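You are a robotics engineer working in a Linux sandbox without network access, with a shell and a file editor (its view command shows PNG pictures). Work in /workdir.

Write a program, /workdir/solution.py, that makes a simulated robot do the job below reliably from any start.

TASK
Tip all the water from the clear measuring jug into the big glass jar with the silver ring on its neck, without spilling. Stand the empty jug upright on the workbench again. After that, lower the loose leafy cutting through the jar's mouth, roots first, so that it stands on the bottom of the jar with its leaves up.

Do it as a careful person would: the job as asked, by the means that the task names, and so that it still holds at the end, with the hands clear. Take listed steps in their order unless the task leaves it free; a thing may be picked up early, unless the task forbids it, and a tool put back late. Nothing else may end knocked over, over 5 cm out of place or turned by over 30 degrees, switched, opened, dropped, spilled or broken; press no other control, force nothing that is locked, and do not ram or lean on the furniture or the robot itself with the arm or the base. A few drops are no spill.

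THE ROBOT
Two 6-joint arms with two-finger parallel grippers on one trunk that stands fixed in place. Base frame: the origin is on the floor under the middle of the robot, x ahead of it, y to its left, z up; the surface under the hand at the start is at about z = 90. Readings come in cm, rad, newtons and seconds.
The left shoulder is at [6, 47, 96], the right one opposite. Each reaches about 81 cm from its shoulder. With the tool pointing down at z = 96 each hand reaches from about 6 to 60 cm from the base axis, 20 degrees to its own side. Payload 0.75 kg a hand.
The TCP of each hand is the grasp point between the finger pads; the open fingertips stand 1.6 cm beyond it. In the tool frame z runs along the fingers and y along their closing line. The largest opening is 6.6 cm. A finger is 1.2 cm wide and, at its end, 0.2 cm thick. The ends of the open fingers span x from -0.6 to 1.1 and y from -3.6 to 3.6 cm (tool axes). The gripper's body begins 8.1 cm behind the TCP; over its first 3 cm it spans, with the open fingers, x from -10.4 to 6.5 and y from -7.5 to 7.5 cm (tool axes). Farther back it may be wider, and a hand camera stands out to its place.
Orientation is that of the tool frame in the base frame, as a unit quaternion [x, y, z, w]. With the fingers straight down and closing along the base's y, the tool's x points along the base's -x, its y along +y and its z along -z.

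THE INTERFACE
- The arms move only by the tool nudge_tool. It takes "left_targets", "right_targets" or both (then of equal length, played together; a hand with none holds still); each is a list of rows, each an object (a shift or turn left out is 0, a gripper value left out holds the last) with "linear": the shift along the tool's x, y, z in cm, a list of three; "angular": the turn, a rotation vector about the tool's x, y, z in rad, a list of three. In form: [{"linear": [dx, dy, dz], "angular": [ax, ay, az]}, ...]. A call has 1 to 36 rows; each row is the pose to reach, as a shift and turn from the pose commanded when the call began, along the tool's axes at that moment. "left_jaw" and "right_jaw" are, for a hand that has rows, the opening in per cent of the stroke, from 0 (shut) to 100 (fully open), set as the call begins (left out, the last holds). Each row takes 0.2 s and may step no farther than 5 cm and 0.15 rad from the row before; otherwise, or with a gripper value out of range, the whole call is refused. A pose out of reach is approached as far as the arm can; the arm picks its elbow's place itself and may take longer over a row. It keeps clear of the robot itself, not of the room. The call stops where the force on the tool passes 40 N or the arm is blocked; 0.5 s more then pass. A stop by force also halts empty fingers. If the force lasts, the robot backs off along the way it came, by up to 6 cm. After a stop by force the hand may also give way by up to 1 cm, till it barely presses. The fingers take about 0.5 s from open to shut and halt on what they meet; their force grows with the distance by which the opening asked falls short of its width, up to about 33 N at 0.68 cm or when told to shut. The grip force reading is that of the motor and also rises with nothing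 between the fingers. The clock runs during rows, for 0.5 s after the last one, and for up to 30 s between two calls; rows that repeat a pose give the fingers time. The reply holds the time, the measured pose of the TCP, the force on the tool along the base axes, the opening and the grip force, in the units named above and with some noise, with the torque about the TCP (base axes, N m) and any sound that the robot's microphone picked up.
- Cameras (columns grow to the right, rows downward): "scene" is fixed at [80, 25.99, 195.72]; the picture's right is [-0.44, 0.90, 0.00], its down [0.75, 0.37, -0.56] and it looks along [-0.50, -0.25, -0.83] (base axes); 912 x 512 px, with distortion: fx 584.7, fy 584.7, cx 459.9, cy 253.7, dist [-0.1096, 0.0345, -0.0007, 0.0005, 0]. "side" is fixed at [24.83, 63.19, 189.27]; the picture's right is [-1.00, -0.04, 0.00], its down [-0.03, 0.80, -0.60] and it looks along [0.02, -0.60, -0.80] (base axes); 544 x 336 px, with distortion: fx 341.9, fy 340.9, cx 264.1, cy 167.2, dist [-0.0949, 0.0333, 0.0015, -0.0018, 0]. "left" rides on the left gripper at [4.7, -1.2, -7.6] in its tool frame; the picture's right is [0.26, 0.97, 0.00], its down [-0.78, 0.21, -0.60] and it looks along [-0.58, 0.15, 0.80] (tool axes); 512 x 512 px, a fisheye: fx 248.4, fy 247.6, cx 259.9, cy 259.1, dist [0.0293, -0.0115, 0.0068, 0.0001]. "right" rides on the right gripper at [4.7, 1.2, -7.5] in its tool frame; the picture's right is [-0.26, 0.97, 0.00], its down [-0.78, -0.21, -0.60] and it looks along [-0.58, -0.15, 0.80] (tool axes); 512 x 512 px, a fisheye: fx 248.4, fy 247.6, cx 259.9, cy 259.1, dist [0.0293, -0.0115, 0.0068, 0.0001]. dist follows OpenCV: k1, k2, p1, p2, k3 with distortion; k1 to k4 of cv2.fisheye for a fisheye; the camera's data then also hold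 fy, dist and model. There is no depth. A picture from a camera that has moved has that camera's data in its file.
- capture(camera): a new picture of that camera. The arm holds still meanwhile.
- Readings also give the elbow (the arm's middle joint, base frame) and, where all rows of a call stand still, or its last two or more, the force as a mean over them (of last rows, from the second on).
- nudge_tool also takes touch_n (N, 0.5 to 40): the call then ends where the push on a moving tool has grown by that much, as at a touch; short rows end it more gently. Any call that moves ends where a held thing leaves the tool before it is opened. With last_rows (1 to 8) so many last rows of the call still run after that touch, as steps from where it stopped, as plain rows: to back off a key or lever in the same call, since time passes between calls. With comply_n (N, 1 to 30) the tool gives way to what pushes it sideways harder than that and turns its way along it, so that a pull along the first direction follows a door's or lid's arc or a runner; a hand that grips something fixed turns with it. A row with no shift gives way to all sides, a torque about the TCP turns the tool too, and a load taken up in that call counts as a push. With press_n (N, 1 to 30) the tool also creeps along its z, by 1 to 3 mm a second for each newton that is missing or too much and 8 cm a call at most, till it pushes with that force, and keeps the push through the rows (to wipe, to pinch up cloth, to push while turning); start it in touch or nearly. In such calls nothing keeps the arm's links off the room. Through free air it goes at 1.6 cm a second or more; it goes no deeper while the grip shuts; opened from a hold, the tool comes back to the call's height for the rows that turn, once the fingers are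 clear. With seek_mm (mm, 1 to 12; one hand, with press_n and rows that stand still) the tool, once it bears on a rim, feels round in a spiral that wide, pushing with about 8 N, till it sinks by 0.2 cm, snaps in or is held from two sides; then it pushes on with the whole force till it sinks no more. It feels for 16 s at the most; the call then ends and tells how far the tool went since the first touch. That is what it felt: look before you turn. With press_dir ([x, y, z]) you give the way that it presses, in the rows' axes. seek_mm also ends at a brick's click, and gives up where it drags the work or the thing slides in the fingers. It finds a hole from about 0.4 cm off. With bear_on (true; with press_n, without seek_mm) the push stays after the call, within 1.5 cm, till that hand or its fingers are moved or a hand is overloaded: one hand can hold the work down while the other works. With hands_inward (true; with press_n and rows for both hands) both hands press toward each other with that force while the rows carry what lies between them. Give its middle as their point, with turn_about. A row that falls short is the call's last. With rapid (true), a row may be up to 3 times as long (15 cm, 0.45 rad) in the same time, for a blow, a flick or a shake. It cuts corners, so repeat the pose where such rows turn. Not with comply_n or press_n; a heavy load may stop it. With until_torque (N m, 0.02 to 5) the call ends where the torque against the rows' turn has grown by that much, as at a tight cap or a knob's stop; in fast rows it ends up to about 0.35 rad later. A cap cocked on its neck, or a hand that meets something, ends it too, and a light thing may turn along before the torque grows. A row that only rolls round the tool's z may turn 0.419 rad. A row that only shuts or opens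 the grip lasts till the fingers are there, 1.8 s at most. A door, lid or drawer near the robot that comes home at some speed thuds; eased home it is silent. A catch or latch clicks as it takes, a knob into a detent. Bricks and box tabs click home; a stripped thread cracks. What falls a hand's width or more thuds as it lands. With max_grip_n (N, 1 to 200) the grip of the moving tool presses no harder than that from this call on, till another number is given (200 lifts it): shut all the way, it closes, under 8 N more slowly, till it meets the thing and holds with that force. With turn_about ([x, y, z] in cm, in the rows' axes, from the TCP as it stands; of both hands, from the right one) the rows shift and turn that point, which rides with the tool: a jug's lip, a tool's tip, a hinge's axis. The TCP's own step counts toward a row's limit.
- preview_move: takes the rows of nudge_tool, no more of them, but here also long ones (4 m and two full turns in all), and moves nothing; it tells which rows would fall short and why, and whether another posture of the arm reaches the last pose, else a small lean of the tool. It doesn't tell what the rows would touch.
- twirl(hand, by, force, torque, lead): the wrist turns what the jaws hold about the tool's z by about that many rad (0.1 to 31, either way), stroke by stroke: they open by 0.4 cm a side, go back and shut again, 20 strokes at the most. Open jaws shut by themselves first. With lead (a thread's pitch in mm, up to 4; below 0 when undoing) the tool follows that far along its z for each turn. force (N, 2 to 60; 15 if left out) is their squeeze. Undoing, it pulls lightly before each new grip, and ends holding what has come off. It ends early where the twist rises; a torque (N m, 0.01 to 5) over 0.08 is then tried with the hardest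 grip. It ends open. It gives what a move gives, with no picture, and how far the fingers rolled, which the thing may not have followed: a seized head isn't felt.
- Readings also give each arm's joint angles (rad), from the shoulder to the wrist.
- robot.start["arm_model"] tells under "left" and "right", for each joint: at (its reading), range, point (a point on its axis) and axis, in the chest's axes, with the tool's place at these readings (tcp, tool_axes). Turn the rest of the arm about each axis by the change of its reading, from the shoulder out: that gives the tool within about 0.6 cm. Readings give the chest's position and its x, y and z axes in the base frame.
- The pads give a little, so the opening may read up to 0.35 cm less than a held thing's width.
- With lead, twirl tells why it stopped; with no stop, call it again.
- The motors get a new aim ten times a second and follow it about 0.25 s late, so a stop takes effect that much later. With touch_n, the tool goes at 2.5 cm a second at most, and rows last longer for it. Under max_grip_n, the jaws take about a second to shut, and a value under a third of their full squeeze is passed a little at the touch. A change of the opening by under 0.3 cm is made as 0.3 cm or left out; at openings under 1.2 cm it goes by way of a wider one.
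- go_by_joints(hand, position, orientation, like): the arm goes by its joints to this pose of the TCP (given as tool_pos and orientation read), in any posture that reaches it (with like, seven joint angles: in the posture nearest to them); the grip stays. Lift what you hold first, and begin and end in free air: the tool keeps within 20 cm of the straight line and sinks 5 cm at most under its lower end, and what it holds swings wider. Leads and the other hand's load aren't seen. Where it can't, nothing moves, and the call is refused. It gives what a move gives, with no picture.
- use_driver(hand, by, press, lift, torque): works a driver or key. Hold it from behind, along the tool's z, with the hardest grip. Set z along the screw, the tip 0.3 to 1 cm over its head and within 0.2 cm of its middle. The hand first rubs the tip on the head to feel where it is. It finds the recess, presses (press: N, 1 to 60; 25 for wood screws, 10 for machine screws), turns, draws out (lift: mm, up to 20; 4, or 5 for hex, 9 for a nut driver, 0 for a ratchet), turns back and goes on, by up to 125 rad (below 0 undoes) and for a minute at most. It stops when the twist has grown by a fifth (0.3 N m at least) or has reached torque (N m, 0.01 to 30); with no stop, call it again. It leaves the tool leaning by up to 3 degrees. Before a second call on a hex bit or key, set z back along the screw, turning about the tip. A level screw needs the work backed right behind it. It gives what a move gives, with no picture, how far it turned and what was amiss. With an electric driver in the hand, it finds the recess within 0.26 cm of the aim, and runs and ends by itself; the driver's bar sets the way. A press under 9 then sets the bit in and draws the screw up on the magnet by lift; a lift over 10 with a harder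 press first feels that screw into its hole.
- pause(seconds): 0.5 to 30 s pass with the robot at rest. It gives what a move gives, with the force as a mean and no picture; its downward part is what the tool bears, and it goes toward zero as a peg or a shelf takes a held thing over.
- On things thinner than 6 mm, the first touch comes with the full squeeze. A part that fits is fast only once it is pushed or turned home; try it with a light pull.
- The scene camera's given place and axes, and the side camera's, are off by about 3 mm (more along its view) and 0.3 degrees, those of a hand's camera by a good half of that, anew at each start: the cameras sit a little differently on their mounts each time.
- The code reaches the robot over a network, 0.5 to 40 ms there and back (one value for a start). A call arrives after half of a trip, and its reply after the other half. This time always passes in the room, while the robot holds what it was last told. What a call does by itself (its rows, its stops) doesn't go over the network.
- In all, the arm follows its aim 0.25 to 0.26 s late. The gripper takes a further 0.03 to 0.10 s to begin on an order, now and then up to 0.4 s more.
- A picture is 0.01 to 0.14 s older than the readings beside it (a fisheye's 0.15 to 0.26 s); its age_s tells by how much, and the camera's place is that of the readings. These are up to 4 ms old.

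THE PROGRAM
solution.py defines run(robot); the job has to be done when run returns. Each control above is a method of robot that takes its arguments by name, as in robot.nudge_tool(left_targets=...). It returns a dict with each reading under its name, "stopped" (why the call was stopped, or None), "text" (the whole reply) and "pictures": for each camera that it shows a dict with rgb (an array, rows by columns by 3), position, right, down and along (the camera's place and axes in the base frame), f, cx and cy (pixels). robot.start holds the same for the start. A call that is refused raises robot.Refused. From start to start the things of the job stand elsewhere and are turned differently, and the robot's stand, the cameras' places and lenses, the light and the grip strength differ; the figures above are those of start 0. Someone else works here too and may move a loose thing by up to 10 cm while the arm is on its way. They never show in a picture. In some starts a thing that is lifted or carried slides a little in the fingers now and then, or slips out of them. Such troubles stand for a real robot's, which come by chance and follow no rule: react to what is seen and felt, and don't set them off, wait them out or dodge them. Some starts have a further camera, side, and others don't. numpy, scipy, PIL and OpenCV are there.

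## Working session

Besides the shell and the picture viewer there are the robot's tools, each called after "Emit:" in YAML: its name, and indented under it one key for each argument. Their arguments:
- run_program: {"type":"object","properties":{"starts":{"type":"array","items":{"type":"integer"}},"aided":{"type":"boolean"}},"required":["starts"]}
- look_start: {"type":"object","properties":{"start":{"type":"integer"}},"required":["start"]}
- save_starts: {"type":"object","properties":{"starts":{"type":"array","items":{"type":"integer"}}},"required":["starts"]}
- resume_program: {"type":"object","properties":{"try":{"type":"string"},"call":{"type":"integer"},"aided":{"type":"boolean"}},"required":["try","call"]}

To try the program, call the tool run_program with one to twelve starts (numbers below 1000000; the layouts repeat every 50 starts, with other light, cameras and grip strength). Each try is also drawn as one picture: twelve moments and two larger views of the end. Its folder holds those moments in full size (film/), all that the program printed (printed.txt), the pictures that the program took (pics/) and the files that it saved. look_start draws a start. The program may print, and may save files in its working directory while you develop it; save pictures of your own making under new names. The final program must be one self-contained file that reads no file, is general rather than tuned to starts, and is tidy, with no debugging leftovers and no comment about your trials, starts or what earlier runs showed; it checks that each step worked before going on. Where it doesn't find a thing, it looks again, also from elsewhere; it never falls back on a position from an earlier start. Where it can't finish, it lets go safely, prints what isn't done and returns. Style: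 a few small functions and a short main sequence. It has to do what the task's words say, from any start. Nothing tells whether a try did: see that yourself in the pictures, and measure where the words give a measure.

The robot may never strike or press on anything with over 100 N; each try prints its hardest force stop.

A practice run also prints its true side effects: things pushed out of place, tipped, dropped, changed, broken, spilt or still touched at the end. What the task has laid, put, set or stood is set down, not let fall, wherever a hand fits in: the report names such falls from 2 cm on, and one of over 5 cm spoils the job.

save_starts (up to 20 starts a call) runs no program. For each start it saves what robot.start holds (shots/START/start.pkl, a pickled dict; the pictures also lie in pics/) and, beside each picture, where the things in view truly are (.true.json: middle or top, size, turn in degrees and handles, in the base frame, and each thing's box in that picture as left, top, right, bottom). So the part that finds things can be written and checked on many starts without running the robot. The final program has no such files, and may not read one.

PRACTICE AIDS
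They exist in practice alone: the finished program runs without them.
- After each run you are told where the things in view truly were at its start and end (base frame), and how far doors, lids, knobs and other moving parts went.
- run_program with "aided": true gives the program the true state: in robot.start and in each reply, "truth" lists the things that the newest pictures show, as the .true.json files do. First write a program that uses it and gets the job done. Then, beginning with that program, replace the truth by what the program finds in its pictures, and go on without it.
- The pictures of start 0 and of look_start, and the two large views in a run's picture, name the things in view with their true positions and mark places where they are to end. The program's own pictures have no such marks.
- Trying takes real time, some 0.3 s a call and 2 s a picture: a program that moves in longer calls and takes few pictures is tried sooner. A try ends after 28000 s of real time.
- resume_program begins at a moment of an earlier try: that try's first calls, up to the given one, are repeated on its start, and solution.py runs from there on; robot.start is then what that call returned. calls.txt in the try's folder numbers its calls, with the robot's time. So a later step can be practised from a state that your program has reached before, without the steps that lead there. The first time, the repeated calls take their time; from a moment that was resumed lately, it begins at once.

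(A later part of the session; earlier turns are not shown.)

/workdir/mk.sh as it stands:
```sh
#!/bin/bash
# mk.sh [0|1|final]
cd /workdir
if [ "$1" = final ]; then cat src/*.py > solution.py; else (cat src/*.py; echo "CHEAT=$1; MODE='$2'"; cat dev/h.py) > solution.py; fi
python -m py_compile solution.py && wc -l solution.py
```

```bash
cd /workdir && cat src/g_* src/h_*
```

```text
# ---------------------------------------------------------------- planning

APPROACH, LIFT, HOVER = 7.0, 6.0, 2.5
Plan = namedtuple("Plan", "score arm grasp way joints")
NO_PLAN = Plan(0, None, None, None, None)


class Room:
    """What one arm has to keep clear of. Behind the things the bench may be cluttered."""

    def __init__(self, scene, side, but=None):
        self.side = side
        things = [place_balls(scene.where(thing), thing.balls) for thing in scene.places if thing is not but]
        self.balls = np.vstack([arm.balls() for arm in scene.arms.values() if arm.side != side] + things)
        self.back = max([pose[0, 3] for pose in scene.places.values()], default=35)

    def around(self, balls):
        x, z, radius = balls[..., 0], balls[..., 2], balls[..., 3]
        floor = BENCH + np.clip(x + radius - self.back - 7, 0.5, 11)
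        walls = np.min([z - radius - floor, self.back + 22 - x - radius, 160 - z - radius], 0).min(-1)
        return np.minimum(gap(balls, self.balls), walls)

    def clearance(self, joints, opening):
        balls = arm_balls(self.side, joints, gripper_balls(opening))
        return np.minimum(self.around(balls), gap(balls[..., 6:, :], shoulder_balls(self.side, joints)))


def route(room, start, goal, opening):
    """Joints to pass on a short, clear way; close to its ends, less room will do."""
    rng, share = np.random.default_rng(0), np.linspace(0, 1, 14)[:, None]
    ends = np.array([start, goal])
    tips, least = links(room.side, ends)[2][:, :3, 3], room.clearance(ends, opening) - 0.3
    for wanted, spread in (5, 0), (5, 0.2), (5, 0.4), (5, 0.7), (3.5, 0.4), (3.5, 0.7), (2, 0.4), (2, 0.7):
        vias = start + np.array([[1 / 3], [2 / 3]]) * (goal - start)
        if spread:
            vias = ends + rng.uniform(0, 0.5, (150, 2, 1)) * (ends[::-1] - ends) + rng.normal(0, spread, (150, 2, 6))
        stops = np.insert(np.clip(vias, LOWEST + 0.1, HIGHEST - 0.1).reshape(-1, 2, 6), [0, 2], ends, 1)
        joints = stops[:, :-1, None] + share * np.diff(stops, axis=1)[:, :, None]
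        from_ends = norm(links(room.side, joints)[2][..., None, :3, 3] - tips, axis=-1)
        needed = np.minimum((least + 0.2 * from_ends).min(-1), wanted)
        reached = ease_of(joints) >= min(*ease_of(ends), 0)
        clear = np.all(reached & (room.clearance(joints, opening) >= needed), (1, 2))
        if clear.any():
            stops = min(stops[clear], key=lambda s: norm(np.diff(s, axis=0), axis=1).sum())
            return stops[1:] if spread else stops[-1:]
    raise Trouble(f"no clear way for the {room.side} arm")


def watched_points(scene, job, way):
    return np.vstack([place(scene.places[JAR], JAR.lines.points), place(way[job.key], job.watched)])


def best_plan(scene, job, ways):
    """The best arm, grasp and way for a job; grasps and ways are given as (cost, poses). Tried grasps cost more."""
    thing, holder, best = job.thing, scene.holder(job.thing), NO_PLAN
    grasps = [(0, inv(holder.hold))] if holder else job.grasps
    cost = np.add.outer([cost for cost, _ in ways],
                        [cost + 0.5 * sum(grasp is tried for tried in scene.tried) for cost, grasp in grasps])
    tools = np.array([way for _, way in ways])[:, None] @ np.array([grasp for _, grasp in grasps])[:, None]
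    tools = np.concatenate([tools[:, :, :1] @ shift(z=0 if holder else -APPROACH), tools], 2)
    for arm in [holder] if holder else scene.arms.values():
        room, joints = Room(scene, arm.side, but=thing), solve(arm.side, tools)
        bound = np.minimum(ease_of(joints).min(-1) + (0.2 if holder else 0), 1) * np.exp(-cost)
        for w, g in zip(*np.unravel_index(np.argsort(-bound, None)[:600], bound.shape)):
            if bound[w, g] <= best.score:
                break
            load = place_balls(ways[w][1], thing.balls)
            clear = min(room.clearance(joints[w, g], 3.0).min(), room.around(load[1:job.carry]).min(initial=9) + 1,
                        gap(load, shoulder_balls(arm.side, joints[w, g, 1:])).min())
            hiding = arm_balls(arm.side, joints[w, g, 1 + job.key], gripper_balls(1))
            shown = unhidden(scene.eye, watched_points(scene, job, ways[w][1]), hiding).mean()
            score = (bound[w, g] * np.interp(shown, [0.4, 0.9], [job.blind, 1])
                     * np.interp(clear, [-0.5, -0.4, 1.5] if holder else [-0.4, 0.6, 2.5], [0, 0.05, 1]))
            if score > best.score:
                best = Plan(score, arm, grasps[g][1], ways[w][1], joints[w, g])
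    return best


def aimed(point, azimuth, dip):
    """The tool at a point, pointing along `azimuth` and down by `dip`, with its camera below the fingers."""
    return shift(*point) @ turn("z", azimuth) @ turn("y", np.pi / 2 + dip)


def handle_grasps():
    """The fingers come from one side, slanted downward, and pinch the flat of the handle's upright bar."""
    return [(np.interp(dip, [5, 20, 35, 50], [0.2, 0, 0.15, 1.3]),
             aimed((9.5, -0.6 * way, min(9.7, 10.9 - dip / 24)), way * np.pi / 2, dip * DEG))
            for dip, way in product(range(5, 51, 5), (1, -1))]


def top_grasps():
    """The fingers come from above and pinch the top of the handle: enough to slide the jug, not to lift it."""
    return [(abs(dip - 90) / 100, aimed((9.1, 0, 12.4), np.pi, dip * DEG) @ turn("z", roll))
            for dip, roll in product(range(45, 121, 15), (0, np.pi))]


def pouring(jar, bearing, tilt):
    """The jug tipped by `tilt` with its lip over the jar's mouth and its body toward `bearing`."""
    back = np.interp(tilt / DEG, [10, 40, 52], [9.0, 2.8, 1.3])
    above = np.interp(tilt / DEG, [10, 40, 52, 62, 75, 102], [3.5, 4.2, 3.7, 3.0, 2.7, 3.0])
    return (standing(*jar[:2, 3], bearing) @ shift(back, 0, JAR_HEIGHT + above)
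            @ turn("y", -tilt) @ shift(*-LIP))


def carrying(jug, jar, bearing, twist):
    """The jug's way from the bench round the jar to where tipping begins, as it turns by `twist`."""
    end = pouring(jar, bearing, 10 * DEG)
    polar = [complex(*(pose[:2, 3] - jar[:2, 3])) for pose in (jug, end)]
    share = np.linspace(0, 1, POUR.carry - 1)
    spot = polar[0] * (polar[1] / polar[0]) ** share
    height = np.interp(share, [0, 1], [BENCH + LIFT, end[2, 3]])
    across = (shift(jar[0, 3] + spot.real, jar[1, 3] + spot.imag, height)
              @ turn("z", heading(jug) + share * twist) @ turn("y", -10 * DEG * share))
    return np.concatenate([[jug], across])


def pour_ways(jug, jar):
    """The jug's ways from the bench to full tilt, one for each side of the jar."""
    tilts = np.linspace(20, 102, 9) * DEG
    return [(abs(twist) / 15, np.concatenate([carrying(jug, jar, heading(jug) + twist, twist),
                                              pouring(jar, heading(jug) + twist, tilts)]))
            for twist in np.arange(-280, 281, 8) * DEG]


def stem_grasps():
    """The fingertips pinch the upright stem below its leaf."""
    return [(abs(dip - 22) / 100 + ((off - 10) / 120) ** 2,
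             aimed((-0.08, -0.62, 21.0), (201 + off) * DEG, dip * DEG) @ shift(z=-1))
            for off, dip in product(range(-90, 91, 15), (2, 12, 22, 32))]


def bare_stem_grasps(cost):
    """The fingers pinch the bare stem that bends over: this reaches farther, but holds less firmly."""
    return [(cost, aimed((-9.0, -2.7, 20.4), 9 * DEG, dip * DEG)) for dip in (-10, 5, 20, 35, 50)]


def over_jar(jar, yaw, height):
    """The cutting upright with the middle of its roots on the jar's axis, so high above the bench."""
    return standing(*jar[:2, 3], yaw) @ shift(*-ROOTS, height)


def plant_ways(cutting, jar):
    """The cutting's ways from the bench to the jar's floor, one for each turn that it may make."""
    share = np.linspace(0, 1, PLANT.carry - 1)
    spots = cutting[:2, 3] + share[:, None] * (jar[:2, 3] - cutting[:2, 3])
    heights = np.interp(-norm(spots - jar[:2, 3], axis=1), [-16, -10], [LIFT, JAR_HEIGHT + HOVER])
    return [(abs(twist) / 15, np.concatenate([
        [cutting], standing(*spots.T, heading(cutting) + share * twist) @ shift(z=heights),
        over_jar(jar, heading(cutting) + twist, np.linspace(JAR_HEIGHT, JAR_FLOOR, 5))]))
        for twist in np.arange(-200, 201, 10) * DEG]


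# A way reaches the jar after `carry` poses. At pose `key`, the cameras have to see the points `watched`;
# a plan that hides them from the fixed camera keeps the share `blind` of its score.
Job = namedtuple("Job", "thing grasps loose_grasps ways carry key watched blind")
POUR = Job(JUG, handle_grasps(), top_grasps(), pour_ways, 14, 18, JUG.lines.points, 1.0)
PLANT = Job(CUTTING, stem_grasps() + bare_stem_grasps(3.9), stem_grasps() + bare_stem_grasps(1), plant_ways, 11, 10,
            np.vstack([curve(stem[:4], 0.6) for stem in STEMS]), 0.2)


def job_plan(scene, job, start=None):
    return best_plan(scene, job, job.ways(scene.where(job.thing) if start is None else start, scene.places[JAR]))


def shifting_ways(scene, job, least):
    """Ways to turn the thing on the bench and to move it along the row of things, till its job scores over `least`."""
    start, share, ways = scene.places[job.thing], np.linspace(0, 1, 10), []
    others = np.vstack([place_balls(pose, thing.balls)
                        for thing, pose in scene.places.items() if thing is not job.thing])
    front = min(pose[0, 3] for pose in scene.places.values()) - start[0, 3]
    heights = np.interp(share, [0, 0.1, 0.9, 1], [0, 1, 1, 0]) * (0.2 if job.thing.heavy else 2.0)
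    for x, y, twist in product({0, front}, np.arange(-20, 11, 5) * np.sign(start[1, 3]),
                               np.array([-130, -90, -60, -35, 0, 35, 60, 90, 130]) * DEG):
        way = shift(x * share, y * share, heights) @ start @ turn("z", twist * share)
        gaps = gap(place_balls(way, job.thing.balls), others)
        score = job_plan(scene, job, way[-1]).score if gaps.min() >= min(gaps[0], 1.5) else 0
        if score > least:
            ways.append((np.hypot(x, y) / 12 + abs(twist) / 3 - np.log(score), way))
    return ways


def lookout(scene, arm, points, hiding, busy):
    """Joints from which this hand's camera sees the points past `hiding` balls, and keeps off `busy` balls."""
    room, target = Room(scene, arm.side), (points.min(0) + points.max(0)) / 2
    room.balls = np.vstack([room.balls, busy.reshape(-1, 4)])
    azimuth, dip, distance, roll, off = grid(np.arange(0, 360, 15) * DEG, np.array([25, 38, 50, 62]) * DEG,
                                             [26, 33, 41], [0, np.pi], np.array([5, 18, 40]) * DEG)
    tools = (aimed(target, azimuth, dip) @ shift(z=-distance) @ turn("z", roll) @ turn("y", off)
             @ shift(*-arm.mount[:3, 3]))
    eyes, joints = tools @ arm.mount, solve(arm.side, tools[:, None])[:, 0]
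    fixed = (scene.eye - target) / norm(scene.eye - target)
    crossing = norm(np.cross(eyes[:, :3, 3] - target, fixed), axis=1) / distance
    cost = distance / 40 + off / 3 + abs(dip - 50 * DEG) + (1 - crossing)
    best, bound = (0, arm.joints), np.minimum(ease_of(joints), 1) * np.exp(-cost)
    for i in np.argsort(-bound):
        if bound[i] <= best[0]:
            break
        balls, local = arm_balls(arm.side, joints[i], gripper_balls(STROKE)), place(inv(eyes[i]), points)
        ahead = local[:, 2] > 0.6 * norm(local, axis=1)
        seen = np.mean(ahead & unhidden(eyes[i, :3, 3], points, np.vstack([balls, hiding])))
        score = bound[i] * min((room.clearance(joints[i], STROKE) - 2.5) / 2, 1)
        score *= seen ** 3 * (0.1 + unhidden(scene.eye, points, balls).mean()) / 1.1
        if score > best[0]:
            best = score, joints[i]
    return best[1]


# ---------------------------------------------------------------- the steps

RAISED = np.array([0, -0.5, 1.38, 0, 1.9, 0])
SURVEYS = np.array([[0.5, -0.58, 1.47, 0, 1.88, -1.0], [0.65, -0.15, 1.1, 0.2, 1.93, -0.6],
                    [1.3, -0.2, 0.98, -0.3, 1.93, 0.6]])


def park(scene, posture=SURVEYS[0]):
    """Take both hands to a posture above the bench."""
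    for arm in scene.arms.values():
        scene.travel(arm, posture * JOINT_SIGN[arm.side])


def survey(scene, things):
    """Look over the bench, from one posture after another, till the things are found."""
    for posture in SURVEYS:
        park(scene, posture)
        pictures = scene.capture()
        things = [thing for thing in things if not scene.find(pictures, thing)]
        if not things:
            return park(scene)
    raise Trouble(f"the {things[0].name} is not to be found")


def differs(pose, other, by):
    change = to_vector(inv(pose) @ other)
    return norm(change[:3]) > by or norm(change[3:]) > 7 * by * DEG


def off_axis(scene, thing):
    return norm((scene.where(thing) - scene.places[JAR])[:2, 3])


def close_in(scene, thing, plan):
    """Bring the fingers round the thing by the hand's own camera. They narrow before their wide roots come near it."""
    arm, unseen = plan.arm, 0
    for distance in 3.7, 2.8, 1.3, -0.3:
        if distance < 0:
            arm.jaws(arm.gape)
        cameras = scene.look(thing).cameras(thing)
        unseen = 0 if arm.side in cameras else unseen + 1
        if not cameras or unseen > 1 or differs(scene.places[thing], plan.way[0], 2.2):
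            raise Trouble(f"the {thing.name} is not where it was")
        target = scene.places[thing] @ plan.grasp @ shift(z=-distance)
        arm.follow(target)
        arm.settle(target, 0.3)


def grip(scene, thing, plan):
    """Take hold of the thing as planned."""
    arm = plan.arm
    scene.tried.append(plan.grasp)
    arm.gape = 3.3 if thing is JUG and plan.grasp[2, 3] > 11 else 2.1
    arm.jaws(arm.gape + 1)
    scene.travel(arm, plan.joints[0])
    try:
        close_in(scene, thing, plan)
    except Trouble:
        arm.follow(plan.way[0] @ plan.grasp @ shift(z=-APPROACH))
        raise
    arm.held, arm.trail, arm.spot, arm.measured = thing, [arm.pose], scene.places[thing], np.inf
    arm.hold = arm.first_hold = inv(arm.pose) @ scene.places[thing]
    arm.jaws(0)
    if arm.empty:
        raise Trouble(f"the fingers missed the {thing.name}")


def carry(arm, poses, pace=CAREFUL):
    """Take the held thing through poses, and remember the way."""
    tools = np.reshape(poses, (-1, 4, 4)) @ inv(arm.hold)
    arm.trail += list(tools)
    arm.follow(tools, pace)


def watch(scene, arm, closely=False):
    """Measure the held thing and the jar afresh; gives whether the jar stands where it stood."""
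    jar, look = scene.places[JAR], scene.look(arm.held)
    if look.misses(JAR):
        raise Trouble("the jar is not where it was")
    if arm.empty or not set(look.cameras(arm.held)) - {arm.side if closely else None}:
        raise Trouble(f"the {arm.held.name} is not seen in the fingers")
    if norm((arm.hold @ inv(arm.first_hold))[:3, 3]) > (2 if arm.held.heavy else 3.2):
        raise Trouble(f"the {arm.held.name} has slid in the fingers")
    return not differs(scene.places[JAR], jar, 2)


def watch_at_jar(scene, arm, closely):
    if not watch(scene, arm, closely):
        raise Trouble("the jar has moved")


def height_of(scene, thing):
    return scene.where(thing)[2, 3] - BENCH


def release(scene, arm):
    """Open the fingers and draw them straight back."""
    scene.places[arm.held] = upright(scene.where(arm.held))
    arm.held, arm.slipped, start = None, False, arm.pose
    arm.jaws(arm.gape)
    for distance in 0.5, 1, 1.6, 2.4, 3.5, 5, APPROACH:
        arm.follow(start @ shift(z=-distance))


def set_down(scene, arm, friction):
    """Lower the held thing till it is on its spot, or pushes on it harder than friction does; ease off and let go."""
    least, easy = np.inf, arm.command
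    for _ in range(12):
        height = scene.where(arm.held)[2, 3] - arm.spot[2, 3]
        if height < least - 0.15:
            least, easy = height, arm.command
        felt = arm.upthrust > np.interp(height, [0.3, 1.5], [friction + 3, 25])
        if felt or height < (-1 if arm.held.heavy else -0.05):
            break
        arm.follow(shift(z=height - 0.4) @ arm.spot @ inv(arm.hold), SLOW)
    arm.play([easy], SLOW)
    release(scene, arm)


def put_back(scene, arm):
    """Take the held thing back the way it came, a little higher where the arm reaches, and stand it down."""
    trail = np.array(arm.trail)
    nearest = norm(to_vector(inv(arm.pose) @ trail) * [1, 1, 1, 10, 10, 10], axis=1).argmin()
    sunk = max(arm.spot[2, 3] - (trail[0] @ arm.hold)[2, 3], 0)
    back = max((shift(z=up) @ trail[:nearest + 1][::-1] for up in (1.5 + sunk, sunk)),
               key=lambda path: min(ease_of(solve(arm.side, path)).min(), 0.05))[:-1]
    for first in range(0, len(back), 6):
        arm.follow(back[first:first + 6])
    arm.spot = shift(*arm.spot[:3, 3]) @ turn("z", heading(trail[0] @ arm.hold))
    arm.follow(shift(z=2.2) @ arm.spot @ inv(arm.hold))
    friction = arm.upthrust
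    scene.look(arm.held)
    arm.settle(shift(z=1.2) @ arm.spot @ inv(arm.hold), 0.3)
    set_down(scene, arm, friction)


def turn_round(scene, job, score):
    """Slide and turn the thing on the bench, if that gives its job a much better score."""
    ways = shifting_ways(scene, job, 3 * score)
    plan = best_plan(scene, job._replace(grasps=job.loose_grasps, carry=0, key=0, blind=1), ways) if ways else NO_PLAN
    if plan.score:
        grip(scene, job.thing, plan)
        for poses in np.array_split(plan.way[1:], 3):
            carry(plan.arm, poses, (1.0, 0.06))
        release(scene, plan.arm)
        survey(scene, [job.thing])


def post_lookout(scene, job, plan):
    """Bring the free hand's camera to where it sees the work at the jar."""
    other, points = scene.other(plan.arm), watched_points(scene, job, plan.way)
    working = arm_balls(plan.arm.side, plan.joints[1:], gripper_balls(1))
    busy = np.concatenate([working, place_balls(plan.way, job.thing.balls)], 1)
    other.jaws(STROKE)
    scene.travel(other, lookout(scene, other, points, working[job.key], busy))


def fetch(scene, job):
    """Lift the thing and bring it to the jar; gives the arm and the heading that the thing has there."""
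    plan = job_plan(scene, job)
    if plan.score < 0.06:
        turn_round(scene, job, plan.score)
        plan = job_plan(scene, job)
    if not plan.score:
        raise Trouble(f"the {job.thing.name} is out of reach")
    arm = plan.arm
    grip(scene, job.thing, plan)
    carry(arm, plan.way[1])
    arm.settle(plan.way[1] @ inv(arm.hold), 1.5)
    watch(scene, arm)
    for _ in range(5):
        plan = job_plan(scene, job)
        if not plan.score:
            break
        post_lookout(scene, job, plan)
        for leg in np.array_split(plan.way[2:job.carry], 2):
            if not watch(scene, arm) or differs(inv(plan.grasp), arm.hold, 2):
                break
            carry(arm, leg)
        else:
            if watch(scene, arm):
                return arm, heading(plan.way[job.carry])
    raise Trouble(f"there is no way to bring the {job.thing.name} to the jar")


def tip(scene, arm, bearing, tilts):
    """Turn the jug about its lip through tilts given in degrees."""
    for tilt in tilts:
        carry(arm, pouring(scene.places[JAR], bearing, tilt * DEG), (0.5, 0.016) if tilt > 50 else (0.9, 0.04))


def aim_lip(scene, arm, bearing, tilt):
    """Hold the jug at a tilt at which nothing flows yet, till the pictures show its lip where it is expected."""
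    for _ in range(3):
        tip(scene, arm, bearing, [tilt])
        expected = inv(scene.places[JAR]) @ scene.where(JUG) @ shift(*LIP)
        watch_at_jar(scene, arm, closely=tilt == 34)
        if not differs(inv(scene.places[JAR]) @ scene.where(JUG) @ shift(*LIP), expected, 0.7):
            break


def pour(scene):
    """Aim the jug while nothing flows, then empty it without a halt, as a trickle would run down its outside."""
    survey(scene, [JAR, JUG, CUTTING])
    arm, bearing = fetch(scene, POUR)
    for tilt in 22, 34, 46, 56:
        tip(scene, arm, bearing, [tilt - 7, tilt - 3])
        aim_lip(scene, arm, bearing, tilt)
    tip(scene, arm, bearing, [58, 63, 69, 75, 81, 87, 93, 98, 102])
    watch_at_jar(scene, arm, closely=False)
    scene.robot.pause(seconds=3)
    if lean(scene.where(JUG)) < 93 * DEG:
        raise Trouble("the jug does not tip far enough")


def stand_jug(scene):
    """Stand the jug where it was taken up, and see that it stands."""
    if scene.holder(JUG):
        put_back(scene, scene.holder(JUG))
    park(scene)
    if not scene.look(JUG).cameras(JUG):
        survey(scene, [JUG])


def pass_mouth(scene, arm):
    """Lower the roots into the jar's mouth. If they catch on the ring, lift them straight up and aim a little aside."""
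    for aside in np.vstack([np.zeros((2, 3)), circle(0.3, 0, 5)[[0, 2, 4, 1, 3]], circle(0.55, 0, 8)]):
        for heights in (2.3, 2.0, 1.7), (1.3, 1.0, 0.7), (0.4, -1.1):
            watch_at_jar(scene, arm, closely=True)
            for height in heights:
                target = shift(*aside) @ over_jar(scene.places[JAR], heading(scene.where(CUTTING)), JAR_HEIGHT + height)
                arm.follow(target @ inv(arm.hold), SLOW)
        scene.look(CUTTING)
        if height_of(scene, CUTTING) < JAR_HEIGHT - 0.65:
            return
        arm.play([shift(z=3.5) @ arm.command], SLOW)
    raise Trouble("the roots do not pass the jar's mouth")


def lower_into_jar(scene, arm):
    """Go straight down from the mouth; further looks correct only the height."""
    end = upright(scene.where(CUTTING)) @ shift(z=JAR_FLOOR) @ inv(arm.hold)
    for height in 13, 6:
        arm.follow(shift(z=height) @ end, (1.0, 0.03))
        scene.look(CUTTING)
        if height_of(scene, CUTTING) > JAR_HEIGHT - 2:
            raise Trouble("the cutting does not go down into the jar")
        end = shift(z=BENCH + JAR_FLOOR - (end @ arm.hold)[2, 3]) @ end
        arm.spot, arm.trail = end @ arm.hold, [end]
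    arm.follow(shift(z=1.5) @ end, (1.0, 0.03))
    set_down(scene, arm, arm.upthrust)


def plant(scene):
    """Stand the cutting on the jar's floor, unless it is there already, and see that it stays."""
    survey(scene, [JAR, CUTTING])
    if off_axis(scene, CUTTING) < 3:
        return
    arm, _ = fetch(scene, PLANT)
    pass_mouth(scene, arm)
    lower_into_jar(scene, arm)
    seen = scene.look(CUTTING).cameras(CUTTING)
    park(scene)
    if not seen or off_axis(scene, CUTTING) > 3:
        raise Trouble("the cutting is not seen standing in the jar")


def bears(scene, arm):
    """Whether the hand still bears its thing; a light one may hang on it after it has slipped."""
    if arm.held.heavy or not arm.empty:
        return not arm.empty
    return len(scene.look(arm.held).cameras(arm.held)) > 1 and height_of(scene, arm.held) > 1.5


def let_go(scene):
    """Stand down whatever is held, see where the things are now, and draw back the hands."""
    for arm in scene.arms.values():
        if arm.held:
            (put_back if bears(scene, arm) else release)(scene, arm)
    pictures = scene.capture()
    for thing in list(scene.places):
        scene.find(pictures, thing)
    park(scene)


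def succeeds(step, scene):
    try:
        step(scene)
    except (Trouble, ValueError, scene.robot.Refused) as trouble:
        print(f"{step.__name__.replace('_', ' ')}: {trouble}")
        return False
    return True


def attempt(step, scene):
    """Do a step; after a trouble, let go and begin it anew."""
    for _ in range(5):
        if succeeds(step, scene):
            return True
        if not any(succeeds(let_go, scene) for _ in range(3)):
            break
    return False


def raise_hands(scene):
    park(scene, RAISED)


def run(robot):
    scene, steps = Scene(robot), [raise_hands, pour, stand_jug, plant]
    while steps and attempt(steps[0], scene):
        steps.pop(0)
    if steps:
        print("Not done:", ", ".join(step.__name__.replace("_", " ") for step in steps))
```

```bash
cd /workdir && ./mk.sh 0 && cat src/a_* src/b_* src/c_*
```

```text
1368 solution.py
"""Pour the jug into the jar, stand the jug down again, then stand the cutting in the jar.

Things are found by fitting line models to the pictures. Grasps and paths are chosen with a
model of the arm. Units are cm and rad; a pose is a 4 x 4 matrix in the base frame.
"""
from collections import namedtuple
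from itertools import product

import cv2
import numpy as np
from numpy.linalg import inv, norm
from scipy import ndimage
from scipy.interpolate import CubicSpline
from scipy.optimize import least_squares
from scipy.spatial.transform import Rotation

DEG = np.pi / 180
BENCH = 90.0


class Trouble(Exception):
    """A step could not be done."""


# ---------------------------------------------------------------- poses

def shift(x=0.0, y=0.0, z=0.0):
    offset = np.stack(np.broadcast_arrays(x, y, z), -1)
    pose = np.tile(np.eye(4), offset.shape[:-1] + (1, 1))
    pose[..., :3, 3] = offset
    return pose


def turn(axis, angle):
    i, j = {"x": (1, 2), "y": (2, 0), "z": (0, 1)}[axis]
    pose = np.tile(np.eye(4), np.shape(angle) + (1, 1))
    pose[..., i, i] = pose[..., j, j] = np.cos(angle)
    pose[..., j, i] = np.sin(angle)
    pose[..., i, j] = -np.sin(angle)
    return pose


def from_vector(vector):
    """The pose for a shift and a rotation vector."""
    vector = np.asarray(vector, float)
    pose = shift(*vector[..., :3].T)
    pose[..., :3, :3] = Rotation.from_rotvec(vector[..., 3:]).as_matrix()
    return pose


def to_vector(pose):
    return np.concatenate([pose[..., :3, 3], Rotation.from_matrix(pose[..., :3, :3]).as_rotvec()], -1)


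def place(pose, points):
    """Points (n x 3) moved by one pose or by each of several."""
    return points @ np.swapaxes(pose[..., :3, :3], -1, -2) + pose[..., None, :3, 3]


def heading(pose):
    return np.arctan2(pose[1, 0], pose[0, 0])


def lean(pose):
    return np.arccos(np.clip(pose[2, 2], -1, 1))


def standing(x, y, yaw=0.0):
    """The pose of something upright on the bench."""
    return shift(x, y, BENCH) @ turn("z", yaw)


def upright(pose):
    return standing(*pose[:2, 3], heading(pose))


def grid(*axes):
    """Every combination of the values, as one flat array for each axis."""
    return [a.ravel() for a in np.meshgrid(*axes, indexing="ij")]


# ---------------------------------------------------------------- the things

def curve(knots, spacing):
    knots = np.array(knots, float)
    run = np.r_[0, np.cumsum(norm(np.diff(knots, axis=0), axis=1))]
    return CubicSpline(run, knots, bc_type="natural")(np.linspace(0, run[-1], int(run[-1] / spacing) + 1))


def circle(radius, z, count, span=np.pi):
    angle = np.linspace(-span, span, count, endpoint=False) + span / count
    radius = radius(abs(angle)) if callable(radius) else radius
    return np.c_[radius * np.cos(angle), radius * np.sin(angle), np.full(count, z)]


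def blob(centre, radius):
    """A round patch, as three short wide lines that cross."""
    return [(centre + np.outer([-0.15, 0.15], radius * axis), radius) for axis in np.eye(3)]


class Lines:
    """Lines, given as (points, half width), that stand out in one channel by about `contrast`. Edges have no width."""

    def __init__(self, channel, contrast, *lines):
        self.channel, self.contrast = channel, contrast
        self.points = np.vstack([points for points, _ in lines])
        steps = np.vstack([np.gradient(points, axis=0) for points, _ in lines])
        self.ahead = self.points + 0.2 * steps / norm(steps, axis=1)[:, None]
        self.radius = np.concatenate([np.full(len(points), radius) for points, radius in lines])


class Thing:
    """`lines` give its pose, `core` its place at any yaw, `patches` confirm it, `balls` are its bulk.

    `outline` gives finer lines for an eye at a known place in the thing's frame.
    `play` is how far it may shift and turn in the fingers, by its own axes.
    `plain` is the least support that a right fit has in its clearest picture, and in that of a hand that holds it.
    A `heavy` thing keeps shut fingers apart and is felt when it is set down.
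    """

    def __init__(self, name, lines, core, patches, balls, yaws, outline=None, play=None, plain=0.8, heavy=False):
        self.name, self.lines, self.core, self.patches, self.yaws = name, lines, core, patches, yaws
        self.outline, self.play, self.plain, self.heavy = outline or (lambda eye: lines), np.array(play), plain, heavy
        self.balls = np.vstack([np.c_[np.atleast_2d(p), np.full(len(np.atleast_2d(p)), r)] for p, r in balls])


def wall_radius(z):
    return 4.85 + 0.075 * z


def rod_edges(points, radii, eye):
    across = np.cross(np.gradient(points, axis=0), points - eye)
    across *= norm(across * radii, axis=1, keepdims=True) / np.sum(across ** 2, 1, keepdims=True)
    return (points + across, 0), (points - across, 0)


def jug_outline(eye):
    """The rim, the two sides, the near half of the foot and the handle."""
    facing = np.arctan2(eye[1], eye[0])
    spread = np.arccos(np.clip(wall_radius(eye[2]) / np.hypot(*eye[:2]), -0.9, 0.9))
    heights = np.linspace(1, 11.5, 22)
    side = np.c_[wall_radius(heights), 0 * heights, heights]
    sides = [(place(pose, side), 0) for pose in turn("z", facing + np.array([-spread, spread]))]
    middle, span = (facing, spread) if eye[2] > 0 else (facing + np.pi, np.pi - spread)
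    foot = place(turn("z", middle), circle(4.7, 0.1, 30, span))
    return Lines("grey", 0.06, *rod_edges(circle(rim_radius, JUG_HEIGHT, 48), 0.22, eye), *sides, (foot, 0),
                 *rod_edges(HANDLE, [0.52, 1.05, 0.52], eye))


def jar_outline(eye):
    """The flat top of the ring, which looks narrower where it is seen at a slant."""
    ring = circle(3.97, JAR_HEIGHT, 48)
    across = np.cross(np.gradient(ring, axis=0), ring - eye)
    return Lines("grey", 0.2, (ring, 0.36 * norm(across[:, :2], axis=1) / norm(across, axis=1)))


def rim_radius(angle):
    """The jug's rim, by the angle from its handle; the spout lies opposite."""
    return np.interp(angle / DEG, [120, 135, 147, 155, 162, 168, 174, 180],
                     [5.86, 5.9, 6.01, 6.25, 6.57, 6.9, 7.05, 7.08])


JUG_HEIGHT, JAR_HEIGHT, JAR_FLOOR = 14.45, 17.4, 0.4
LIP = np.array([-7.05, 0.0, JUG_HEIGHT])
HANDLE = curve([[6.3, 0, 13.7], [7.3, 0, 13.7], [8.4, 0, 13.4], [9.25, 0, 12.6], [9.62, 0, 11.3], [9.55, 0, 9],
                [9.42, 0, 6], [9.3, 0, 3.5]], 0.45)
HANDLE_TOP = curve([[6.6, 0, 13.6], [7.6, 0, 13.55], [8.7, 0, 13.2]], 0.3)
STEMS = [
    [[0.21, 0.45, 2.5], [0.66, 0.32, 7], [0.82, -0.05, 12], [0.39, -0.32, 17], [-0.06, -0.63, 21], [-0.29, -0.8, 23.5]],
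    [[0.89, 0.05, 2.5], [0.89, 0.07, 7.3], [0.33, 0.31, 11.9], [-0.66, -0.61, 16.35], [-2.05, -1.49, 19.15],
     [-4.11, -3.17, 23.1]],
    [[-0.57, -0.07, 2.5], [-0.5, -0.04, 7], [-0.78, -0.46, 12], [-1.74, -1.2, 16], [-3.06, -1.71, 18.2],
     [-4.48, -2.07, 19.26], [-7.98, -2.57, 20.2], [-12.18, -3.21, 21.2]]]
LEAVES = np.array([[0.1, -0.8, 25.3], [-5.8, -5.4, 25.3]])
ROOTS = np.array([0.08, -0.1])
ALL_YAWS = np.arange(0, 360, 6) * DEG

JUG = Thing("jug",
            Lines("grey", 0.06, (circle(rim_radius, JUG_HEIGHT, 90), 0.1), (HANDLE_TOP, 1.0)),
            Lines("grey", 0.06, (circle(5.9, JUG_HEIGHT, 36), 0.1)),
            Lines("grey", 0.1, (HANDLE_TOP, 1.0), *blob([0, 0, 1.5], 5.0)),
            [(circle(3.8, 12.6, 10), 2.3), (circle(3.2, 7.5, 8), 2.4), (circle(2.8, 2.0, 8), 2.2),
             ([-6, 0, 13.6], 1.2), (curve([[8, 0, 13], [9.5, 0, 11], [9.4, 0, 4]], 2.2), 1.3)],
            ALL_YAWS, jug_outline, play=[0.2, 0.3, 0.3] + [3 * DEG] * 3, plain=0.42, heavy=True)
JAR = Thing("jar",
            Lines("grey", 0.3, (circle(3.97, JAR_HEIGHT, 48), 0.36)),
            Lines("grey", 0.3, (circle(3.97, JAR_HEIGHT, 24), 0.36)),
            Lines("green", 0.03, *blob([0, 0, 1.5], 5.0)),
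            [(circle(3.3, 16.3, 12), 1.2), (circle(2.5, 12.5, 8), 2.5), ([[0, 0, 8], [0, 0, 4]], 5.0)],
            [0.0], jar_outline)
CUTTING = Thing("cutting",
                Lines("green", 0.05, *[(curve(stem, 0.6), 0.2) for stem in STEMS]),
                Lines("green", 0.05, (curve([[0.2, 0.15, 4], [0.1, -0.05, 13]], 0.7), 0.8), *blob([0, 0, 2], 3.0)),
                Lines("green", 0.08, *blob([0, 0, 2], 3.0), *blob(LEAVES[0], 1.8), *blob(LEAVES[1], 2.8)),
                [([0, 0, 2], 3.0), (curve([[0, 0, 6], [0.2, -0.05, 13], [-0.1, -0.55, 22]], 2.5), 1.2),
                 (curve(STEMS[1][3:], 2), 0.6), (curve(STEMS[2][3:], 1.8), 0.6),
                 (LEAVES[0], 2.0), (LEAVES[1], 2.9)],
                ALL_YAWS, play=[0.25, 0.25, 0.9, 3 * DEG, 3 * DEG, 6 * DEG])


# ---------------------------------------------------------------- seeing

class Frame:
    """A pose that a fit may correct: parent, pivot, a correction within `doubt`, then offset."""

    def __init__(self, pivot, doubt, parent=None, offset=np.eye(4)):
        self.pivot, self.doubt, self.parent, self.offset = pivot, np.array(doubt), parent, offset
        self.error = np.zeros(6)

    def chain(self):
        return [self] + (self.parent.chain() if self.parent else [])

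    def pose(self, errors=None):
        error = errors[self] if errors else self.error
        own = self.pivot @ from_vector(error * self.doubt) @ self.offset
        return self.parent.pose(errors) @ own if self.parent else own


def camera_pose(picture):
    axes = Rotation.from_matrix(np.array([picture[k] for k in ("right", "down", "along")], float).T)
    return from_vector(np.r_[picture["position"], axes.as_rotvec()])


def unhidden(eye, points, balls):
    """Which points no ball hides from the eye."""
    balls = balls[norm(balls[:, :3] - eye, axis=1) > balls[:, 3] + 0.5]
    distance = norm(points - eye, axis=1)[:, None]
    along = (points - eye) / distance @ (balls[:, :3] - eye).T
    hit = np.sum((balls[:, :3] - eye) ** 2, 1) - along ** 2 < (0.9 * balls[:, 3]) ** 2
    return ~np.any(hit & (along > 0) & (along < distance), 1)


class View:
    """A picture and its camera's frame; `balls` are the robot's parts, which hide what lies behind them."""

    def __init__(self, picture, frame, balls):
        self.frame, self.size = frame, np.array(picture["rgb"].shape[1::-1])
        self.focal = np.array([picture["f"], picture.get("fy", picture["f"])])
        self.centre = np.array([picture["cx"], picture["cy"]])
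        self.dist = np.r_[picture.get("dist", []), np.zeros(5)]
        self.fisheye = picture.get("model") == "fisheye"
        self.balls = place_balls(inv(frame.pose()), balls)
        rgb = cv2.GaussianBlur(picture["rgb"].astype(np.float32), (0, 0), 0.8 if self.fisheye else 0.65)
        grey = rgb.mean(2)
        green = (rgb[..., 1] - (rgb[..., 0] + rgb[..., 2]) / 2) / (cv2.blur(grey, (7, 7)) + 25)
        grey = np.log(grey + 15)
        self.maps = {"grey": grey, "green": green, "slope": 2 * np.dstack(np.gradient(grey)[::-1])}

    def pixels(self, points):
        """The pixels of points given in the camera's frame."""
        k, x, y, z = self.dist, points[..., 0], points[..., 1], points[..., 2]
        if self.fisheye:
            off = np.hypot(x, y) + 1e-9
            angle = np.arctan2(off, z)
            scale = angle * np.polyval([k[3], k[2], k[1], k[0], 1], angle ** 2) / off
            u, v = x * scale, y * scale
        else:
            x, y = x / z, y / z
            r2 = x * x + y * y
            scale = np.polyval([k[4], k[1], k[0], 1], r2)
            u = x * scale + 2 * k[2] * x * y + k[3] * (r2 + 2 * x * x)
            v = y * scale + 2 * k[3] * x * y + k[2] * (r2 + 2 * y * y)
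        return np.stack([u, v], -1) * self.focal + self.centre

    def sees(self, points):
        """Which points, given in the camera's frame, lie in the picture and are not hidden."""
        pixel, distance = self.pixels(points), norm(points, axis=-1)
        inside = np.all((pixel > 4) & (pixel < self.size - 5), -1) & (points[:, 2] > 0.52 * distance)
        return inside & unhidden(np.zeros(3), points, self.balls)

    def trace(self, lines, local):
        """Pixels, normals and half widths of lines at poses given in the camera's frame."""
        points = place(local, lines.points)
        pixel = self.pixels(points)
        step = self.pixels(place(local, lines.ahead)) - pixel
        normal = step[..., ::-1] * [1, -1] / (norm(step, axis=-1, keepdims=True) + 1e-9)
        return pixel, normal, lines.radius * self.focal[0] / norm(points, axis=-1)

    def ridge(self, lines, pixel, normal, width, flanks=(1, -1)):
        """How a band of that half width stands out from both its sides, or an edge of none; 1 is a plain line."""
        def at(offset, channel=lines.channel):
            where = (pixel + normal * offset[..., None]).astype(np.float32)
            return cv2.remap(self.maps[channel], where, None, cv2.INTER_LINEAR, borderMode=cv2.BORDER_REPLICATE)
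        if not width.any():
            slope = at(width, "slope").view(np.complex64)[..., 0] * (normal @ [1, -1j])
            return (abs(slope.real) - abs(slope.imag)) / lines.contrast
        middle, flank = (at(0.6 * width) + at(-0.6 * width) + at(0 * width)) / 3, 1.15 * width + 1.7
        return (middle - np.maximum(at(flanks[0] * flank), at(flanks[1] * flank))) / lines.contrast

    def support(self, lines, poses):
        """For each pose, the share of the lines that the picture bears out."""
        parts = np.array_split(inv(self.frame.pose()) @ poses, len(poses) // 3000 + 1)
        return np.concatenate([np.clip(self.ridge(lines, *self.trace(lines, p)), -0.4, 1).mean(1) for p in parts])


def free_flanks(pixel, normal, width):
    """How many flank widths off, to either side of each band, no other band lies."""
    steps = np.outer([1, -1], [1, 1.6, 2.2, 2.8, 3.4])
    apart = (pixel + (steps[..., None] * (1.15 * width + 1.7))[..., None] * normal)[..., None, :] - pixel
    across = np.sum(apart * normal, -1)
    covered = np.any((abs(across) < width + 1.2) & (np.sum(apart ** 2, -1) - across ** 2 < (1.7 * width) ** 2), -1)
    return np.take_along_axis(steps, covered.argmin(1), 1)


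def likeness(thing, view, poses):
    """How much the picture looks like the thing at each pose."""
    return 0.7 * view.support(thing.lines, poses) + 0.3 * view.support(thing.patches, poses)


def candidates(thing, view):
    """The likeliest poses in one picture of a thing that stands on the bench."""
    xs, ys = np.arange(16, 70, 0.3), np.arange(-60, 60, 0.3)
    spots = standing(*grid(xs, ys))
    shown = view.sees(place(inv(view.frame.pose()), spots[:, :3, 3] + thing.core.points.mean(0)))
    if not shown.any():
        return []
    score = np.full(len(spots), -1.0)
    score[shown] = view.support(thing.core, spots[shown])
    score = score.reshape(len(xs), len(ys))
    peaks = np.argwhere(score == ndimage.maximum_filter(score, 9))
    near, best = np.arange(-0.9, 1, 0.225), []
    for i, j in peaks[np.argsort(-score[tuple(peaks.T)])[:6]]:
        poses = standing(*grid(xs[i] + near, ys[j] + near, thing.yaws))
        like = likeness(thing, view, poses)
        best.append((like.max(), poses[like.argmax()]))
    return [pose for _, pose in sorted(best, key=lambda pair: -pair[0])[:2]]


class Sight:
    """One thing in one view, with the marks where the picture has its lines."""

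    def __init__(self, view, thing, frame):
        self.view, self.frame = view, frame
        self.lines = thing.outline(inv(self.local())[:3, 3])
        self.marks, self.support, self.shown = None, 0.0, 0.0

    def local(self, errors=None):
        return inv(self.view.frame.pose(errors)) @ self.frame.pose(errors)

    def slopes(self, frames):
        """The lines' pixels, and how they move with each error of the frames."""
        steps = 1e-3 * np.eye(6 * len(frames) + 1)[:, 1:]
        errors = {frame: frame.error + steps[:, 6 * i:6 * i + 6] for i, frame in enumerate(frames)}
        pixel = self.view.pixels(place(self.local(errors), self.lines.points))
        return pixel[0], np.moveaxis(pixel[1:] - pixel[0], 0, -1) / 1e-3

    def match(self, frames, spread):
        """Look round the lines for the best match that errors of covariance `spread` allow."""
        points, ahead = place(self.local(), self.lines.points), place(self.local(), self.lines.ahead)
        shown = self.view.sees(points) & (norm(np.cross(ahead, points), axis=1) > 0.07 * norm(points, axis=1))
        self.marks, self.support, self.shown = None, 0.0, shown.mean()
        if shown.sum() < 12:
            return
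        pixel, normal, width = (part[shown] for part in self.view.trace(self.lines, self.local()))
        sways = self.slopes(frames)[1][shown] @ np.linalg.cholesky(spread)
        sways = sways @ np.linalg.svd(np.vstack(sways), False)[2][:6].T
        reach = int(np.clip(3 * norm(sways, axis=2).max(), 10, 56))
        offsets = np.transpose(grid(*[np.arange(-reach, reach + 1)] * 2))
        flanks = free_flanks(pixel, normal, width)
        ridges = np.clip(self.view.ridge(self.lines, pixel + offsets[:, None], normal, width, flanks), 0, 1)
        best, chance = best_sway(ridges.reshape(2 * reach + 1, 2 * reach + 1, -1).astype(np.float32), sways)
        near = pixel + sways @ best + np.linspace(-1, 1, 7)[:, None, None] * normal * (1.2 + width[:, None] / 4)
        profile = self.view.ridge(self.lines, near, normal, width, flanks)
        weight = np.clip(profile.max(0), 0, 1)
        self.support = (weight.mean() - chance) / (1.001 - chance)
        if self.support > 0.42:
            self.marks = shown, near[profile.argmax(0), np.arange(len(pixel))], normal, weight / (1 + width / 4)

    def equations(self, frames):
        """Weighted equations that pull the lines onto their marks; the edges of clear things weigh less."""
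        shown, marks, normal, weight = self.marks
        pixel, slopes = self.slopes(frames)
        miss = np.sum((marks - pixel[shown]) * normal, -1)
        weight = weight / np.sqrt(1 + np.minimum(miss * weight, 4 * np.median(abs(miss)) + 3) ** 2)
        weight *= 1 if self.lines.radius.any() else 0.35
        return np.einsum("nik,ni,n->nk", slopes[shown], normal, weight), miss * weight


def best_sway(ridges, sways):
    """The mix of sways that lays the lines on the highest ridges round them, and the score of mere chance."""
    rng, middle, each = np.random.default_rng(0), len(ridges) // 2, np.arange(len(sways))
    size = norm(sways, axis=(0, 1)) / np.sqrt(len(sways))
    tried = 1.3 * rng.standard_normal((int(min(60 * np.prod(1 + size / 1.5), 16000)), len(size)))
    for slack in 3, 2, 1, 0:
        wide = cv2.dilate(ridges, np.ones((2 * slack + 1, 2 * slack + 1)))
        column, row = np.clip(np.rint(tried @ sways.transpose(1, 2, 0)).astype(int) + middle, 0, 2 * middle)
        top = tried[np.argsort(0.003 * np.sum(tried ** 2, 1) - wide[column, row, each].mean(1))[:60]]
        jitter = np.linspace(0, 1, 40)[:, None, None] * np.minimum(0.7 * slack / size, 0.7)
        tried = np.vstack(top + jitter * rng.standard_normal((40,) + top.shape))
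    return top[0], cv2.dilate(ridges, np.ones((2, 2))).mean()


def fit(sights):
    """Correct the frames of cameras and things together, till the things' lines lie on the pictures."""
    frames = list(dict.fromkeys(f for s in sights for f in s.view.frame.chain() + s.frame.chain()))

    def system(chosen):
        parts = [sight.equations(frames) for sight in chosen if sight.marks]
        rows = np.vstack([np.eye(6 * len(frames))] + [rows for rows, _ in parts])
        sides = np.concatenate([-frame.error for frame in frames] + [sides for _, sides in parts])
        return rows.T @ rows, rows.T @ sides

    for sight in sights:
        sight.match(frames, np.eye(6 * len(frames)))
        sight.marks = None
    sights = sorted((s for s in sights if s.support > 0.3), key=lambda s: (1 - s.support) / s.shown)
    for scale, sight in product((1, 0.3), sights):
        sight.match(frames, scale ** 2 * inv(system([s for s in sights if s is not sight])[0]))
        for _ in range(3):
            for frame, step in zip(frames, np.linalg.solve(*system(sights)).reshape(-1, 6)):
                frame.error = frame.error + step
```

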